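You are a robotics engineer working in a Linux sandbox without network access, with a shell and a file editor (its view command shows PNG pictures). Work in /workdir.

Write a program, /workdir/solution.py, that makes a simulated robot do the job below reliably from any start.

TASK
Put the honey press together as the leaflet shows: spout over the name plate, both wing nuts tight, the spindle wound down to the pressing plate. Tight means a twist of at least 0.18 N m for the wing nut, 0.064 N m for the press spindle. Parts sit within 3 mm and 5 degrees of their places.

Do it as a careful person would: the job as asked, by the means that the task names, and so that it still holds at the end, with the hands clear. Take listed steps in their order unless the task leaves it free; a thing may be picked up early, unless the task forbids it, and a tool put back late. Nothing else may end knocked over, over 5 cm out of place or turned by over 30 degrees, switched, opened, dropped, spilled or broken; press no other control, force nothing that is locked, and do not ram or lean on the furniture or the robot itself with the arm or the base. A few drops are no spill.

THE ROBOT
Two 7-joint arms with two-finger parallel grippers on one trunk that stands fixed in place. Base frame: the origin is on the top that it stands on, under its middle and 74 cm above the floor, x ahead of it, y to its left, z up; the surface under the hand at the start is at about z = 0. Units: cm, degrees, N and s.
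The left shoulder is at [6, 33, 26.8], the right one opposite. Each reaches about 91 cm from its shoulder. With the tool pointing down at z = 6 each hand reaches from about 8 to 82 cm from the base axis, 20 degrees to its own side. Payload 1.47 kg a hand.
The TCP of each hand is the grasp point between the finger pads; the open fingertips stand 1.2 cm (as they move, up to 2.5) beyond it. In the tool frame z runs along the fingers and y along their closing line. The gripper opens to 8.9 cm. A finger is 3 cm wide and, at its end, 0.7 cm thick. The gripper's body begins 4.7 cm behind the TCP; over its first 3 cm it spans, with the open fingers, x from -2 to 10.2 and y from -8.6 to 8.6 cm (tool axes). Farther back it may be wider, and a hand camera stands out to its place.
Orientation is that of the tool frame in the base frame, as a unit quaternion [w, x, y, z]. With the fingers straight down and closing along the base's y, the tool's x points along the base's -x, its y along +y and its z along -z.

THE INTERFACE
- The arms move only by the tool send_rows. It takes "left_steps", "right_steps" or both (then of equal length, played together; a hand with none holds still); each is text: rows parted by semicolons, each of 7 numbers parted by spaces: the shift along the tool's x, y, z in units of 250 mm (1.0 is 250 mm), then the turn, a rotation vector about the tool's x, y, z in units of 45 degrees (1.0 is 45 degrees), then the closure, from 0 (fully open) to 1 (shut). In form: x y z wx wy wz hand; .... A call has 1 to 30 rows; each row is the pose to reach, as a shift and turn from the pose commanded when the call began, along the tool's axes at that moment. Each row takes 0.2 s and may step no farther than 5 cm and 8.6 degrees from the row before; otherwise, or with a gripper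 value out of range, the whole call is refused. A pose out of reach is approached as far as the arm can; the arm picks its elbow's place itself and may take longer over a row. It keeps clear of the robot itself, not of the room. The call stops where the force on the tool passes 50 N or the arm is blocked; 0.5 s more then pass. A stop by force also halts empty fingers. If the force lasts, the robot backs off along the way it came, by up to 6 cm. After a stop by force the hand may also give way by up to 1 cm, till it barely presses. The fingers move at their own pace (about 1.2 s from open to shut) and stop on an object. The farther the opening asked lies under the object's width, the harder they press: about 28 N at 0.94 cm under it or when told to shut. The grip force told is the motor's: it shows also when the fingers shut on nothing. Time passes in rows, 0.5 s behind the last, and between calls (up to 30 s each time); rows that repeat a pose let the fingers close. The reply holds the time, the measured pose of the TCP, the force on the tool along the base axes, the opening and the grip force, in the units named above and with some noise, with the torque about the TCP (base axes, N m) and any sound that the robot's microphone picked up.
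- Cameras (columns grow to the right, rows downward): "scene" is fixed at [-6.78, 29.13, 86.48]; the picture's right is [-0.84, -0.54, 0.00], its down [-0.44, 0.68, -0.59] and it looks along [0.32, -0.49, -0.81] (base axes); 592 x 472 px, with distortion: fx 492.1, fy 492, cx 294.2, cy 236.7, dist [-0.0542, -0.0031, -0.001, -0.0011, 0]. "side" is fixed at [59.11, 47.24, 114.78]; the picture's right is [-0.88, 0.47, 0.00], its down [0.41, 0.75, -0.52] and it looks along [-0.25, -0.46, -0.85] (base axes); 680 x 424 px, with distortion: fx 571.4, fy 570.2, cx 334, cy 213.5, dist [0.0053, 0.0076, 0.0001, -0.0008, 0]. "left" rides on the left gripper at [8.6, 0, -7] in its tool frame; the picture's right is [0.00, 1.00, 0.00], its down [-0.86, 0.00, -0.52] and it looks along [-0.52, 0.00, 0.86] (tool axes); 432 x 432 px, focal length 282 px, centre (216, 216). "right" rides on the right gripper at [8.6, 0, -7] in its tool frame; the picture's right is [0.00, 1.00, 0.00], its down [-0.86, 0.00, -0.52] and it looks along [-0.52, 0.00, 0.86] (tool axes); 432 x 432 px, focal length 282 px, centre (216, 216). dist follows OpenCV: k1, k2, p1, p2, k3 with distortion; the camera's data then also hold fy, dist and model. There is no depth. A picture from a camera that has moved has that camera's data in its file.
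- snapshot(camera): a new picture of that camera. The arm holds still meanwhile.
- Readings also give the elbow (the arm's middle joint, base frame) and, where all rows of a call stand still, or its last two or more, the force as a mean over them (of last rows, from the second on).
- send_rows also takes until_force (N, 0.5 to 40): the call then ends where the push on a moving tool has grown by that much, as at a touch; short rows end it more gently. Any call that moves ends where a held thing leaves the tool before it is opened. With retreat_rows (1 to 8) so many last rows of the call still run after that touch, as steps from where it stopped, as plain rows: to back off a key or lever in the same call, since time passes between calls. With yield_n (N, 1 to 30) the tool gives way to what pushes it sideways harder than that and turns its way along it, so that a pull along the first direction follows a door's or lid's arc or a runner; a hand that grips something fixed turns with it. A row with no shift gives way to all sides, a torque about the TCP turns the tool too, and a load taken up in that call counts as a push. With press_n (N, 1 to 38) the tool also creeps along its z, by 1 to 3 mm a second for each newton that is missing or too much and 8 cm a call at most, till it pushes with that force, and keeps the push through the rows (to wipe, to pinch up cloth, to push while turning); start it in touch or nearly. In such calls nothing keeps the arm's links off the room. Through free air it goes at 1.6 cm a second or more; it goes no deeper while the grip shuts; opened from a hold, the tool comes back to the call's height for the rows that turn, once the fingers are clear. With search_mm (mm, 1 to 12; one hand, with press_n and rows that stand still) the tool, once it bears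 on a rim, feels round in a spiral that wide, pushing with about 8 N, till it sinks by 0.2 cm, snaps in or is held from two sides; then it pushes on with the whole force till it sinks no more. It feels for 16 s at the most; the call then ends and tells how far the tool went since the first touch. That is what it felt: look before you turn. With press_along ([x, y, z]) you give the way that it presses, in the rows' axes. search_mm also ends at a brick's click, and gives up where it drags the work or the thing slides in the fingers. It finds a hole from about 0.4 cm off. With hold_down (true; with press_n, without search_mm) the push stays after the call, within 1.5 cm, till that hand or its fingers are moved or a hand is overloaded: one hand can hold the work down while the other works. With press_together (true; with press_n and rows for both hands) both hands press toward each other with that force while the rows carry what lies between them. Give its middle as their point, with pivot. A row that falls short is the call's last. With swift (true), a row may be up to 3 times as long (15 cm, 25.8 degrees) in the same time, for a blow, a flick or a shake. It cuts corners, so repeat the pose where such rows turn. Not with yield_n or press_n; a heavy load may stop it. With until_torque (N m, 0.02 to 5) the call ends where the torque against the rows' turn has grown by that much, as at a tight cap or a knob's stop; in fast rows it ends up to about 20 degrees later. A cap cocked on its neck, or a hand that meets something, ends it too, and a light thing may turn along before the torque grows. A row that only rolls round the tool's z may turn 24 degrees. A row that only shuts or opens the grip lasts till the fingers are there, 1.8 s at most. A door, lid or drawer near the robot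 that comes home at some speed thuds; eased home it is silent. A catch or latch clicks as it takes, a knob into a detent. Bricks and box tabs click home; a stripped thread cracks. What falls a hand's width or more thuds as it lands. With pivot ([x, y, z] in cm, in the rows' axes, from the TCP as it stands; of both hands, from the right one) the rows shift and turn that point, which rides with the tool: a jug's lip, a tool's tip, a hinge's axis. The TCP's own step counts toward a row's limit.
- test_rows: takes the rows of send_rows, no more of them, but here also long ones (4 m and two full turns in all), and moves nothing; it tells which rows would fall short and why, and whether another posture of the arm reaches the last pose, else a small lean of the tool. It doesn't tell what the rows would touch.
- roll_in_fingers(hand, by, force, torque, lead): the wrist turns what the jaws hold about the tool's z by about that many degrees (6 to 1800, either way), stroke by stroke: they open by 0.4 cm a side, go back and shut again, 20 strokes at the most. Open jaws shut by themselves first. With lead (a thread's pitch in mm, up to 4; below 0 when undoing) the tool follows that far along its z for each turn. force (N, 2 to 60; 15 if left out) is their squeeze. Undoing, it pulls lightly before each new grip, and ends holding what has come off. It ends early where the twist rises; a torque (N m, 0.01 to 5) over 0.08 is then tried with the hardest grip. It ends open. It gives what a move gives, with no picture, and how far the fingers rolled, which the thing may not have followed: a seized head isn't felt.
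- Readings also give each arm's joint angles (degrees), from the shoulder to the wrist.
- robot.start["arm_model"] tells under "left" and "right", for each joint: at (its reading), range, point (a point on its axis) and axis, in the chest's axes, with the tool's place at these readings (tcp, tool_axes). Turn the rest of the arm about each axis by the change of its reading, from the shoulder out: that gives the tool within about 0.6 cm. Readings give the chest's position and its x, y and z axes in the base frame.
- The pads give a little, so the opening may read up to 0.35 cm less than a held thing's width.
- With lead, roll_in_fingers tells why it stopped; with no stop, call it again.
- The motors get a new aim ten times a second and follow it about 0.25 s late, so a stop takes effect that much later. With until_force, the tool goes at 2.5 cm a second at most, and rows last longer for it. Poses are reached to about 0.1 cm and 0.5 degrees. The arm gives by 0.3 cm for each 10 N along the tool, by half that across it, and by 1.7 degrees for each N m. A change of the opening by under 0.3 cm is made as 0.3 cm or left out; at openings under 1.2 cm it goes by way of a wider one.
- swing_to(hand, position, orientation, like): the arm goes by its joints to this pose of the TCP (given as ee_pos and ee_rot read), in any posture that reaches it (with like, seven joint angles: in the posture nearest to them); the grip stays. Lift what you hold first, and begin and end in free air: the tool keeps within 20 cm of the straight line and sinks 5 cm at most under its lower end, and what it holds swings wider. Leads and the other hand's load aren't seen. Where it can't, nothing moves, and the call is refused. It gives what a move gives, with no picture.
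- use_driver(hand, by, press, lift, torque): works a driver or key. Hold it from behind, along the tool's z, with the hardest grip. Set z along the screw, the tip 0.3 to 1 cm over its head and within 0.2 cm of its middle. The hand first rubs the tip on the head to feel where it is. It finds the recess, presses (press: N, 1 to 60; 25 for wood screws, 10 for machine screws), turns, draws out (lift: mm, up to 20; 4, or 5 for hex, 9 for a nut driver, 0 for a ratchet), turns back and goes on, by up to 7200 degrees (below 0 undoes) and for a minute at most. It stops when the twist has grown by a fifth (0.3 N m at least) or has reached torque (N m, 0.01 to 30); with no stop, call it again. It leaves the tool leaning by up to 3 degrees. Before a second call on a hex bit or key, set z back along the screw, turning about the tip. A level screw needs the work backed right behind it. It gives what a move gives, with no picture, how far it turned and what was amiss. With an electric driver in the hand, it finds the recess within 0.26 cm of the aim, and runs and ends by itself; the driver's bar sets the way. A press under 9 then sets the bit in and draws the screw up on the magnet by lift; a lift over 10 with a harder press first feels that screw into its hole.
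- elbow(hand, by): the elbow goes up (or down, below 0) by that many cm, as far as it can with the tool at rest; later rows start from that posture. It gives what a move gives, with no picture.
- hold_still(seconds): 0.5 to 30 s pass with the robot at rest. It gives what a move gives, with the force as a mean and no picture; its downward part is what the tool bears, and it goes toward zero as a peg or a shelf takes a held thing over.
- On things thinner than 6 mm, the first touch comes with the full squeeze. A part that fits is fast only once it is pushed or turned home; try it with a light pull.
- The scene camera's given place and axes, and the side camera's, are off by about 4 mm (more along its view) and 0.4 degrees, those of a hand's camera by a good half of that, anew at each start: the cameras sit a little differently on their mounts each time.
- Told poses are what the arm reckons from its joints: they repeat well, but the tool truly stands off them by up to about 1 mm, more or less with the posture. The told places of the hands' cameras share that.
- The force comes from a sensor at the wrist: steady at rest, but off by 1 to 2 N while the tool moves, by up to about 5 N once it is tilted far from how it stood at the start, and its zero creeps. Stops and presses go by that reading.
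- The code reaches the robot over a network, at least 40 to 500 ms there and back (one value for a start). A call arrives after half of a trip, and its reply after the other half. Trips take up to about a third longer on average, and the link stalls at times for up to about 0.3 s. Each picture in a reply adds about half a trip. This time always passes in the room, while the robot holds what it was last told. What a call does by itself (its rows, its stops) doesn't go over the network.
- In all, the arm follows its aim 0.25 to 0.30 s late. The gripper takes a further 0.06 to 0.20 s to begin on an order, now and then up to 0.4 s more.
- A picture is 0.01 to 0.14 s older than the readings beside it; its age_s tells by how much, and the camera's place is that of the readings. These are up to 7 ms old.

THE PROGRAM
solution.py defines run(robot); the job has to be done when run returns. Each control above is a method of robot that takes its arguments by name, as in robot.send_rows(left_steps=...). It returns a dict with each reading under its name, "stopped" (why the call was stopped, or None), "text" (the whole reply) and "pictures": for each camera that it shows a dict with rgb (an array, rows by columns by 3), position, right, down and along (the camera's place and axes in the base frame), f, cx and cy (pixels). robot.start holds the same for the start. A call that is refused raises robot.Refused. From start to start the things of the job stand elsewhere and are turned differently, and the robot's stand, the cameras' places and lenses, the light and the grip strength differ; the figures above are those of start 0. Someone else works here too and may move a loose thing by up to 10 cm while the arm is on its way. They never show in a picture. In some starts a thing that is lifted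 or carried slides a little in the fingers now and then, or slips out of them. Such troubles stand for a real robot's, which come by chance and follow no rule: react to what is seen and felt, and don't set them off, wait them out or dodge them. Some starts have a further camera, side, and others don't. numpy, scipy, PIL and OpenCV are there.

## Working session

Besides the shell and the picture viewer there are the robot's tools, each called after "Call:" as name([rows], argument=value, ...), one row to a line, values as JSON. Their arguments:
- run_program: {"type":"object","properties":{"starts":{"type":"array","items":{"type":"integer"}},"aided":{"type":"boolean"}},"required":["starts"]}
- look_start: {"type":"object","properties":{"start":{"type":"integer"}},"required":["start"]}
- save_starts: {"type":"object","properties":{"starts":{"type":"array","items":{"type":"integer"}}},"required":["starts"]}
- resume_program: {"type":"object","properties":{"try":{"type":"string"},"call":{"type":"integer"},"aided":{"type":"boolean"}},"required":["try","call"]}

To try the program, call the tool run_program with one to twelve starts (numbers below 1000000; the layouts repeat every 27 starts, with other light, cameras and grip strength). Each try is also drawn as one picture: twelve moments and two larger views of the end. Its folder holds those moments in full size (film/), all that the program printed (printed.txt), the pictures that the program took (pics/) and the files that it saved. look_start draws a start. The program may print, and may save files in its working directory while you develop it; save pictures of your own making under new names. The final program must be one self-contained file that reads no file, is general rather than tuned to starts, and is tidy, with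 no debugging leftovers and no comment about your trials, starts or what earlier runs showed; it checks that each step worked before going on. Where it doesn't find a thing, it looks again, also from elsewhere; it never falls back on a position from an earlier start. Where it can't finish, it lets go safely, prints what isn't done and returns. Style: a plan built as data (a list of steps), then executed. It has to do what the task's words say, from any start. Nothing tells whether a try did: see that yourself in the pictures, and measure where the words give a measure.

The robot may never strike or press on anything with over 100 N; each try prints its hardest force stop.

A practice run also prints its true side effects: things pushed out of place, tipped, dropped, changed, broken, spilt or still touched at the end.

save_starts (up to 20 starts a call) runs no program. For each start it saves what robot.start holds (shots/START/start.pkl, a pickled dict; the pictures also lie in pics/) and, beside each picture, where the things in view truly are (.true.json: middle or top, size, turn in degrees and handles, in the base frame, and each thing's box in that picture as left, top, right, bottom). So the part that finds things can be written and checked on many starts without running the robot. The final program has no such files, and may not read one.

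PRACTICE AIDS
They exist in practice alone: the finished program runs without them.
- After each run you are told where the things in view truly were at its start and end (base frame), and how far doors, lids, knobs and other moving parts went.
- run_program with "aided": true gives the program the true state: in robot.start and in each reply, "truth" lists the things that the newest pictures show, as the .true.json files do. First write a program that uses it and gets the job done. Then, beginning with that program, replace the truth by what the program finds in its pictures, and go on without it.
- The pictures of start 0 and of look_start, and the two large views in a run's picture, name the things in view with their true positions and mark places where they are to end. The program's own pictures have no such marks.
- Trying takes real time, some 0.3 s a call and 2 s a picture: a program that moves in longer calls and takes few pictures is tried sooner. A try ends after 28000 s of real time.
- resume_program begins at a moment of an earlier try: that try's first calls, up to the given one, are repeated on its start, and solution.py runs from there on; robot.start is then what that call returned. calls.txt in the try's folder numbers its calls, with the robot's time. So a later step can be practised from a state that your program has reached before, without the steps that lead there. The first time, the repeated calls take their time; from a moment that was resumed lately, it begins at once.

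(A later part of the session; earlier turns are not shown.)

```bash
cd /workdir; ps aux | grep -E "fake|python" | grep -v grep | head; cat tmp/d1.txt tmp/d2.txt | head -50; wc -l src/*.py dev/*.py tools/*
```

```text
agent     6642  0.0  0.0   7696  3248 ?        S    08:09   0:00 timeout 1500 python3 tools/fake.py 0 6 4
0 347s calls 457 swings 53 gap 2.5( the panr108) | pnR15 btR15 peR0 brR0 n1R0 >90/11cm/up2 n1R22 >30/7cm/up2 n1R0 n2R35 >20/7cm/up2 n2R0 seR29 >74/20cm/up6 seR39
6 208s calls 436 swings 57 gap 1.9(he postsr187) | pnR0 btR14 peR0 brR0 n1R0(w3.4) >90/21cm/up6 n1R22 >30/1cm/up2 n1R0 n2R9 >30/6cm/up2 n2R0 seR0
2 167s calls 420 swings 63 gap 0.6(wing nutr223) | pnR0 btR14(w0.5) peR15 brR0 n1R10 >30/33cm/up12 n1R29 n2R10 >30/12cm/up2 n2R0 seR14
11 93s calls 418 swings 61 gap 1.5(wing nutr292) | pnR14 btR14(w0.5) peR0 brR0 n1R30 >30/5cm/up2 n1R14 n2R0 >30/4cm/up2 n2R0 seR0
5 201s calls 439 swings 56 gap 1.8(he postsr184) | pnR0 btR14 peR0 brR0 n1R0 n2R0(w1.5) >89/19cm/up6 n2R11 >30/1cm/up2 n2R0 seR14(w1.1) >75/7cm/up2 seR29
   214 src/10_geom.py
    63 src/20_parts.py
   312 src/30_kin.py
   152 src/40_vision.py
   117 src/45_find.py
   122 src/50_arm.py
   127 src/60_hands.py
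   161 src/65_move.py
   232 src/70_scout.py
   479 src/80_job.py
    50 src/90_plan.py
    40 dev/aid.py
    68 dev/aided.py
    72 dev/base0.py
    18 dev/ex1.py
    37 dev/ex10.py
    12 dev/ex11.py
    44 dev/ex2.py
    49 dev/ex3.py
    16 dev/ex4.py
    35 dev/ex5.py
    46 dev/ex6.py
    60 dev/ex7.py
    46 dev/ex8.py
    27 dev/ex9.py
    43 dev/kin0.py
     7 dev/model.py
    71 dev/trace.py
     2 tools/build.sh
    36 tools/dims.py
    39 tools/dims2.py
    37 tools/dims3.py
     5 tools/dry.sh
    30 tools/dv.py
     4 tools/ed.py
    94 tools/fake.py
    19 tools/lay.py
     3 tools/lg.sh
    16 tools/mont.py
     6 tools/pk.py
    13 tools/show.py
    18 tools/slips.py
    12 tools/state.py
    10 tools/summ.py
  3064 total
```

```bash
cd /workdir; cat src/80_job.py
```

```text
# ---------------------------------------------------------------------------- the work

@dataclass
class Thread:
    pitch: float
    end: float          # the height of the part when it is wound down
    twist: float        # N m to which it is tightened
    period: float       # the turn after which it offers the same grip
    grip: Grip


@dataclass
class Seat:
    """A part's place in the frame's axes; for a threaded part, the place where the thread takes."""
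    at: np.ndarray
    yaws: tuple         # the turns that it may have there
    entry: float        # how far above its place it first meets the press
    below: str = None   # the part that it is lined up with, if that is not the frame
    thread: Thread = None

    def place(self, poses, yaw):
        """The place in the base frame, given the poses of the frame and of what is on it."""
        T = poses['frame'] @ self.at
        x, y, _ = apply(poses[self.below], np.array([0, 0, self.entry])) if self.below else T[:3, 3]
        return standing(x, y, T[2, 3], heading(T) + yaw)

    def holds(self, T):
        """Whether a part at the pose T, in the frame's axes, sits in this place."""
        off = T[:3, 3] - self.at[:3, 3]
        turned = 0 if self.yaws == ANY else min(abs(wrap(heading(T) - yaw)) for yaw in self.yaws)
        low = self.thread.end - self.at[2, 3] if self.thread else 0
        return np.linalg.norm(off[:2]) < 0.27 and low - 0.4 < off[2] < 0.25 and lean(T) < 3.5 and turned < 3


ANY = tuple(range(0, 360, 30))
NUT = Thread(0.125, SHOULDER + BAR_TOP, 0.26, 180, Grip(pinch((0, 0, 1.9), 90, 0, 0.45, 0.33), 0.33, 5.4))
SCREW = Thread(0.6, 12.25, 0.14, 60, Grip(pinch((0, 0, 8.4), 30, 0, 1.0, 4.5), 4.5, 6.6))
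SEATS = {
    'pan': Seat(shift(z=BASE_TOP), (180,), 0.5),
    'basket': Seat(shift(z=BASE_TOP + PAN_FLOOR), ANY, 0.7, 'pan'),
    'plate': Seat(shift(z=BASE_TOP + PAN_FLOOR + COMB_TOP), ANY, 2.8, 'basket'),
    'bar': Seat(shift(z=SHOULDER), (90, -90), 2.5),
    'nut 1': Seat(shift(0, -POST, STUD_TOP - 0.2), ANY, 0.2, None, NUT),
    'nut 2': Seat(shift(0, POST, STUD_TOP - 0.2), ANY, 0.2, None, NUT),
    'spindle': Seat(shift(z=SHOULDER + BUSH_TOP - 0.6), ANY, 0.6, 'bar', SCREW),
}
HOVER = 0.5         # the gap at which a part is lined up
FIRST_TURN = 45     # a threaded part is turned by so much before it is let go
SNUG = 0.06         # N m from which on a thread is turned in small steps


@dataclass
class Errand:
    """An arm's routes to a grip on a part. With stages, the part passes these poses to another
    place on the table; without, it goes to its seat."""
    arm: Arm
    grip: Grip
    routes: list
    cost: float
    stages: tuple = ()


class Job:
    """The steps of the work. Each raises a Setback unless it sees or feels that it has worked."""

    def __init__(self, robot):
        self.bench = Bench()
        self.mover = Mover(robot, self.bench)
        self.scout, self.poses = Scout(self.mover), self.bench.poses

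    def prepare(self):
        for arm in self.mover.arms:
            arm.move(shift(z=max(0, 38 - arm.tool[2, 3])) @ arm.tool)
        self.scout.survey()
        self.scout.name_plate()

    # ---- choosing what to do with a part

    def ways_on(self, name, load):
        """The routes that bring a held part down to its seat."""
        seat = SEATS[name]
        place = seat.place(self.poses, 0)
        stages = [(seat.entry + HOVER, 0), (0, 0)] + [(0, -FIRST_TURN), (11, -FIRST_TURN)] * bool(seat.thread)
        return [Route([place @ standing(0, 0, z, yaw + more) @ inverse(load) for z, more in stages], 0, yaw) for yaw in seat.yaws]

    def picks(self, arm, name, grips, goals):
        """The arm's routes to those of the grips that leave the hand room at one of the goals; best first."""
        T, found = self.scout.pose_of(name), []
        rise = lifted(T, bulk(kind_of(name)), self.bench.travel_height()) @ inverse(T)
        for opening in sorted({grip.opening for grip in grips}):
            group = sorted((grip for grip in grips if grip.opening == opening), key=lambda grip: grip.cost)
            openings = opening, min(grip.width for grip in group)
            gaps = self.mover.room(arm, [opening]).route_gap(
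                [[shift(z=4) @ grip.entry(T), grip.entry(T), T @ grip.at] for grip in group], 1)
            room, routes, taken = self.mover.room(arm, openings, [name]), [], set()
            for k in np.argsort([grip.cost for grip in group] + crowding(gaps)):
                grip = group[k]
                if gaps[k] >= 0 and grip.at[:3, :3].tobytes() not in taken:
                    gap = room.hand_gap(np.array(goals) @ grip.at).max()
                    if gap >= 0:
                        taken.add(grip.at[:3, :3].tobytes())
                        routes.append(Route([rise @ grip.entry(T), grip.entry(T), T @ grip.at, rise @ T @ grip.at],
                                            grip.cost + crowding(gap), grip))
            found += self.mover.plan(arm, routes, openings, [name])
        return sorted(found, key=lambda route: route.cost)

    def errand(self, name, grips, goals, complete):
        """The best errand with one of the grips, if any. complete(arm, grip, picks) plans on from one grip's picks."""
        for arm in self.mover.arms if goals else ():
            picks, found = self.picks(arm, name, grips, goals), []
            for grip in list(dict.fromkeys(pick.choice for pick in picks))[:8]:
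                own = [pick for pick in picks if pick.choice is grip]
                if all(own[0].cost + 1.5 < errand.cost for errand in found):
                    found += filter(None, [complete(arm, grip, own)])
            if found:
                return min(found, key=lambda errand: errand.cost)
        return None

    def errand_to_seat(self, name, grips):
        def complete(arm, grip, picks):
            load = inverse(grip.at)
            puts = self.mover.plan(arm, self.ways_on(name, load), (grip.opening, grip.width), [name], (name, load, picks[0].posture))
            return puts and Errand(arm, grip, picks, picks[0].cost + puts[0].cost)

        return self.errand(name, grips, [SEATS[name].place(self.poses, yaw) for yaw in SEATS[name].yaws], complete)

    def errand_to_spot(self, name, grips, spots):
        """The part is lifted no higher than it needs to be, and carried in a straight line."""
        T, carries = self.poses[name], []
        for lift in (2.5, 6, 12, 20):
            ways = [(shift(z=lift) @ T, shift(z=lift + max(0, T[2, 3] - goal[2, 3])) @ goal, goal) for goal, _ in spots]
            gaps = self.bench.part_gap(name, sampled([way[:2] for way in ways], 2, 30), table=True).min(1)
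            carries += [(way, cost + lift / 3) for way, (_, cost), gap in zip(ways, spots, gaps) if gap > 0.5]

        def complete(arm, grip, picks):
            room = self.mover.room(arm, (grip.opening, grip.width), [name])
            gaps = room.hand_gap(np.array([way for way, _ in carries]).reshape(-1, 4, 4) @ grip.at).reshape(-1, 3).min(1)
            costs = [cost + grip.cost for _, cost in carries] + crowding(gaps)
            routes = [Route([*picks[0].corners[2:5], *(np.array(way) @ grip.at), shift(z=16) @ way[-1] @ grip.at], cost + grip.cost, way)
                      for way, cost in (carries[k] for k in np.argsort(costs) if gaps[k] >= 0)]
            routes = self.mover.plan(arm, routes[:60] + routes[60::len(routes) // 100 + 1], (grip.opening, grip.width), [name])
            return routes and Errand(arm, grip, [route for route in routes if route.choice is routes[0].choice],
                                     routes[0].cost, routes[0].choice)

        return self.errand(name, grips, [goal for goal, _ in spots] if carries else [], complete)

    def free_spots(self, name, attitudes):
        """Poses on the table for a part, with costs: better if they are near, in the open and of an earlier attitude."""
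        T, steps = self.poses[name], np.arange(-42, 43, 3)
        here = apply(T, bulk(kind_of(name))[:, :3]).mean(0)
        places = np.array([(here[0] + x, here[1] + y, 1.0) for x in steps for y in steps if 15 < here[0] + x < 53 and here[1] + y < 26])
        room = np.min([solid.distance(places) for solid in self.bench.solids([name])[1:] + self.scout.robot], 0)
        costs = np.linalg.norm(places - here, axis=1) / 6 + np.maximum(10 - room, 0) * 0.6 \
            + np.maximum(self.bench.corner[1] + 18 - places[:, 1], 0) / 5
        best, spots = [], []
        for k in np.argsort(costs):
            if len(best) < 9 and all(math.dist(places[k], places[j]) > 4 + len(best) / 2 for j in best):
                best.append(k)
        for rank, attitude in enumerate(attitudes):
            attitude = turn('z', heading(T) - heading(attitude)) @ pose(axes=attitude[:3, :3])
            corners = np.concatenate([solid.corners for solid in shape_of(name, attitude)])
            attitude = shift(*-corners.mean(0)[:2], -corners[:, 2].min()) @ attitude
            spots += [(standing(*places[k, :2], 0, yaw) @ attitude, costs[k] + 0.3 * rank + abs(yaw) / 90)
                      for k in best for yaw in range(-120, 121, 30)]
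        gaps = self.bench.part_gap(name, np.array([goal for goal, _ in spots]))
        return [spot for spot, gap in zip(spots, gaps) if gap > 1]

    def awkwardness(self, name, T):
        """The cost of taking a part again that is left lying at T, with the press built up."""
        grips = righting_grips(kind_of(name), T) if lean(T) > 45 else []
        if not grips:
            return 0
        room = self.mover.room(self.mover.arms[0], [grips[0].opening], [name])
        room.solids.append(box((-6, 6), (-10, 10), (0, 18), at=self.poses['frame']))
        gaps = room.route_gap([[shift(z=16) @ T @ grip.at, T @ grip.at] for grip in grips], 4)
        return min([8] + [grip.cost + crowding(gap) for grip, gap in zip(grips, gaps) if gap >= 0])

    @contextlib.contextmanager
    def built_up(self, name, T):
        """Supposes for a while that a part is at T and that the large parts before it are on the press."""
        now = dict(self.poses)
        for part in itertools.takewhile(lambda part: part != name and not SEATS[part].thread, SEATS):
            self.poses[part] = SEATS[part].place(self.poses, SEATS[part].yaws[0])
        self.poses[name] = T
        try:
            yield
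        finally:
            self.poses.update(now)

    def errand_onward(self, name):
        """An errand that brings a part to its seat or, if it must stand for that, sets it upright."""
        kind, T = kind_of(name), self.poses[name]
        if lean(T) < 25:
            return self.errand_to_seat(name, upright_grips(kind))
        if kind == 'spindle':
            return self.errand_to_seat(name, righting_grips(kind, T))
        return self.errand_to_spot(name, righting_grips(kind, T), self.free_spots(name, nearly_upright(T)))

    def errand_aside(self, name):
        """An errand that brings a part out into the open, where there is room to go on with it."""
        kind, T = kind_of(name), self.poses[name]
        for grips, attitude in shifts(kind, T):
            spots = [(goal, cost + self.awkwardness(name, goal)) for goal, cost in self.free_spots(name, [attitude])
                     if apart(T, goal)[0] > 2 or apart(T, goal)[1] > 20]
            for _ in range(8):
                errand = self.errand_to_spot(name, grips, spots)
                if not errand:
                    break
                tried = errand.stages[-1]
                with self.built_up(name, tried):
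                    if lean(tried) > 25 and not righting_grips(kind, tried) or self.errand_onward(name):
                        return errand
                spots = [(goal, cost + 3 * (apart(tried, goal)[0] < 8) * (1 + 2 * (apart(tried, goal)[1] < 50))) for goal, cost in spots]
        return None

    def next_errand(self, name):
        return self.errand_onward(name) or self.errand_aside(name)

    # ---- taking and putting down

    def above(self, name, grip):
        """The tool pose with the fingertips just over a part, on the way to a grip."""
        T = self.poses[name]
        top = max(solid.corners[:, 2].max() for solid in shape_of(name, T))
        tips = apply(grip.entry(T), finger_spheres(grip.opening)[:, :3])[:, 2].min()
        return shift(z=top + 1.5 - tips) @ grip.entry(T)

    def lower(self, arm, goal):
        if arm.feel(goal) > 0.3:
            raise Setback(f'something is in the way of the {arm.side} hand')

    def clasp(self, arm, name, grip):
        arm.open(0)
        arm.rest()
        if abs(arm.opening - grip.width) > min(0.6, 0.1 + grip.width / 5):
            raise Setback(f'the fingers did not close on the {kind_of(name)}')

    def take(self, name, errand):
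        arm, grip, routes = errand.arm, errand.grip, errand.routes
        if arm not in self.scout.calibrated:
            self.scout.calibrate(arm)
            routes = [replace(route, straight=False) for route in routes]
        arm.open(grip.opening)
        self.mover.start(arm, routes)
        for _ in range(2):
            self.scout.refit(name, [arm.picture()], (0.3, 0.3, 0.06, 0.3, 0.3, 3))
            self.lower(arm, self.above(name, grip))
        arm.move(self.above(name, grip), exact=True)
        self.lower(arm, grip.entry(self.poses[name]))
        if grip.beside:
            self.lower(arm, self.poses[name] @ grip.at)
        self.clasp(arm, name, grip)
        arm.held, arm.load, arm.grip = name, inverse(grip.at), grip
        self.scout.offered.pop(name, None)

    def let_go(self, arm):
        self.poses[arm.held], arm.held = arm.tool @ arm.load, None
        arm.open(arm.grip.opening)
        self.mover.rise(arm)

    def set_down(self, arm, goal):
        """Lowers the held part to its pose on the table, by feel, and lets it go."""
        goal = goal @ inverse(arm.load)
        if arm.feel(shift(z=1) @ goal) < 0.3:
            arm.feel(shift(z=-0.5) @ goal, 0.1, 3)
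        self.let_go(arm)

    def run_errand(self, name, errand):
        self.take(name, errand)
        if not errand.stages:
            return self.put_on(errand.arm)
        for stage in errand.stages[:-1]:
            errand.arm.move(stage @ errand.grip.at, step=2)
        self.set_down(errand.arm, errand.stages[-1])

    def clear_way(self, name):
        """Moves a small part aside now if the built-up press would leave no room to take it."""
        self.scout.inspect(name)
        with self.built_up(name, self.poses[name]):
            later = self.next_errand(name)
        errand = None if later else self.errand_aside(name)
        if errand:
            self.run_errand(name, errand)
            self.scout.inspect(name)

    # ---- putting parts on the press

    def line_up(self, arm, yaw):
        """Brings the held part just over its place, going by pictures that show them both."""
        seat = SEATS[arm.held]
        for _ in range(5):
            view = arm.picture()
            self.scout.in_hand(arm, view)
            place = seat.place(self.scout.see_press([view], 0.12, seat.below), yaw)
            hover = shift(z=seat.entry + HOVER) @ place
            distance, angle = apart(hover, arm.tool @ arm.load)
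            if distance > 2:
                self.lower(arm, shift(z=1) @ hover @ inverse(arm.load))
            arm.move(hover @ inverse(arm.load), step=0.5, exact=True)
            if distance < 0.25 and angle < 1.5:
                break
        return place

    def press(self, arm, force, unloaded):
        """The options for a call that presses straight down; unloaded is the reading in free air."""
        return {'press_n': float(np.clip(force + unloaded[2], 1, 15)), 'press_along': (-arm.tool[2, :3]).tolist()}

    def insert(self, arm, place, search):
        """Lowers the lined-up part; tells whether it went home, or for a thread, whether it holds."""
        seat, hover, unloaded = SEATS[arm.held], arm.tool, arm.reading('force')

        def height():
            return (arm.tool @ arm.load)[2, 3] - place[2, 3]

        def sink():
            arm.feel(shift(z=-0.4 - height()) @ arm.tool, 0.07 if seat.thread else 0.14, 4)

        sink()
        if search and height() > seat.entry - 0.3:
            arm.send([np.zeros(6)] * 2, search_mm=4, **self.press(arm, 6, unloaded))
            sink()
        if seat.thread:
            arm.orbit((arm.tool @ arm.load)[:3, 3], FIRST_TURN, 0, 5, **self.press(arm, 5, unloaded))
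            arm.rest()
            home = height() < 0.3 and arm.feel(shift(z=0.8) @ arm.tool, 0.07, 4) > 0.35
        else:
            home = height() < 0.25
        if not home:
            arm.feel(shift(z=hover[2, 3] - arm.tool[2, 3]) @ arm.tool, 0.2, 8)
            arm.move(hover)
        return home

    def put_on(self, arm):
        name = arm.held
        self.mover.rise(arm)
        self.scout.in_hand(arm, arm.picture())
        yaw = self.mover.go(arm, self.ways_on(name, arm.load), (arm.opening, arm.grip.opening)).choice
        self.scout.offered[name] = SEATS[name].place(self.poses, yaw)
        if not any(self.insert(arm, self.line_up(arm, yaw), search) for search in (False, True, True)):
            raise Setback(f'the {kind_of(name)} does not go into its place')
        self.let_go(arm)
        self.scout.offered[name] = self.poses[name]

    def sits(self, name):
        """Looks at a part from two sides, and tells whether it sits in its place."""
        seat = SEATS[name]
        self.scout.mounted.discard(name)
        views = self.scout.inspect(name)
        if apart(self.poses['frame'] @ seat.at, self.poses[name])[0] > 4:
            self.scout.offered.pop(name, None)
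            return False
        self.scout.offered[name] = self.poses[name]
        frame = self.scout.see_press(views, 0.3)['frame']
        self.scout.move_press(frame)
        T = inverse(frame) @ self.poses[name]
        if seat.holds(T):
            self.poses[name] = self.poses['frame'] @ levelled(T, T[2, 3] if seat.thread else seat.at[2, 3])
            self.scout.mounted.add(name)
            del self.scout.offered[name]
        return seat.holds(T)

    def mount(self, name):
        """Brings a part to its place, or starts it on its thread; by way of the table if need be."""
        for tries in itertools.count():
            if self.sits(name):
                return
            errand = tries < 5 and self.next_errand(name)
            if not errand:
                raise Setback(f'there is no way to get the {kind_of(name)} to its place')
            self.run_errand(name, errand)

    # ---- threads

    def reach_round(self, name):
        """Brings a hand over a threaded part and finds its axis from both ends of a stroke.

        Gives the arm and the part's heading at which a stroke ends.
        """
        thread, T = SEATS[name].thread, self.poses[name]
        grip, (x, y, z) = thread.grip, T[:3, 3]
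        routes = [Route([standing(x, y, height, yaw - turned) @ grip.at
                         for height, turned in ((z, 0), (z, 95), (thread.end, 190))], 0, yaw - 185) for yaw in ANY]
        arm = self.mover.arms[0]
        arm.open(grip.opening)
        route = self.mover.go(arm, routes, (grip.opening, grip.width), [name])
        self.lower(arm, shift(z=2.5) @ route.corners[2])
        views = [arm.picture()]
        arm.roll(180)
        views.append(arm.picture())
        T = self.scout.refit(name, views, (0.2, 0.2, 0.1, 0.3, 0.3, 10))
        ahead = 185 - (route.choice + 185 - heading(T)) % thread.period
        self.poses[name] = standing(*T[:3, 3], route.choice + ahead)
        arm.roll(5 - ahead)
        arm.move(shift(z=2) @ self.poses[name] @ grip.at, exact=True)
        self.lower(arm, self.poses[name] @ grip.at)
        return arm, route.choice

    def screw_down(self, name):
        """Turns a started part stroke by stroke, and in small steps where its twist has begun to rise."""
        thread, (arm, last) = SEATS[name].thread, self.reach_round(name)
        grip, small_steps = thread.grip, 2

        def ahead():
            return wrap(heading(self.poses[name]) - last - 90) + 90

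        def screw(angle, **options):
            before, T = heading(arm.tool), self.poses[name]
            reply = arm.orbit(T[:3, 3], angle, thread.pitch, **options)
            turned = wrap(before - heading(arm.tool) - 90) + 90
            self.poses[name] = self.scout.offered[name] = shift(z=-thread.pitch * turned / 360) @ T @ turn('z', -turned)
            return reply

        while self.poses[name][2, 3] > thread.end - 0.35:
            arm.move(self.poses[name] @ grip.at, exact=True)
            arm.rest()
            free = arm.reading('ft_torque')[2]
            self.clasp(arm, name, grip)
            for _ in range(70):
                if ahead() <= 3:
                    break
                if small_steps:
                    screw(3)
                    arm.rest()
                    twist = arm.reading('ft_torque')[2] - free
                    if twist >= thread.twist:
                        arm.open(grip.opening)
                        return self.mover.rise(arm)
                    small_steps -= twist < SNUG
                elif screw(ahead(), until_torque=SNUG)['stopped']:
                    small_steps = 8
            arm.open(grip.opening)
            arm.roll(-180)
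            self.poses[name] = self.poses[name] @ turn('z', 180)
        raise Setback(f'the {kind_of(name)} does not get tight')

    def wind(self, name):
        """Winds a started part down until it is tight, and looks whether it is all the way down."""
        if name not in self.scout.mounted:
            self.mount(name)
        self.scout.mounted.discard(name)
        self.scout.offered[name] = self.poses[name]
        self.screw_down(name)
        if not self.sits(name) or self.poses[name][2, 3] > SEATS[name].thread.end + 0.25:
            raise Setback(f'the {kind_of(name)} is not wound down')

    def review(self):
        """Looks whether all parts are still in their places."""
        _, views = self.scout.close_views('plate', 32)
        frame = self.scout.see_press(views, 0.3)['frame']
        for name, seat in SEATS.items():
            fit = fit_pose(views, SHAPES[kind_of(name)], self.poses[name], (0.1, 0.1, 0.1, 0.3, 0.3, 2), (8, 4, 2),
                           self.scout.hiders(views, [name]))
            if fit.count > FEW and (fit.support < FIRM or not seat.holds(inverse(frame) @ fit.pose)):
                raise Setback(f'the {kind_of(name)} has left its place')

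    # ---- setbacks

    def clear_hands(self):
        """Puts down what is held, opens the fingers and lifts the hands."""
        for arm in self.mover.arms:
            arm.rest(1.5)
            if arm.opening < 0.15:
                arm.held = None
            if arm.held:
                T = self.poses[arm.held]
                back = [(T, -3 if arm.held == 'spindle' and lean(T) < 25 else 5)] if T[2, 3] < 1.5 else []
                routes = [Route([goal @ inverse(arm.load)], cost, goal) for goal, cost in back + self.free_spots(arm.held, [T])]
                self.scout.offered.pop(arm.held, None)
                self.set_down(arm, self.mover.go(arm, routes, (arm.opening, arm.grip.opening)).choice)
            if arm.reading('grasp_force') > 5:
                arm.open(np.clip(arm.opening + 1, 2.6, WIDEST))
            self.mover.rise(arm)

    def recover(self):
        self.clear_hands()
        if 'frame' in self.poses:
            self.scout.survey()
```

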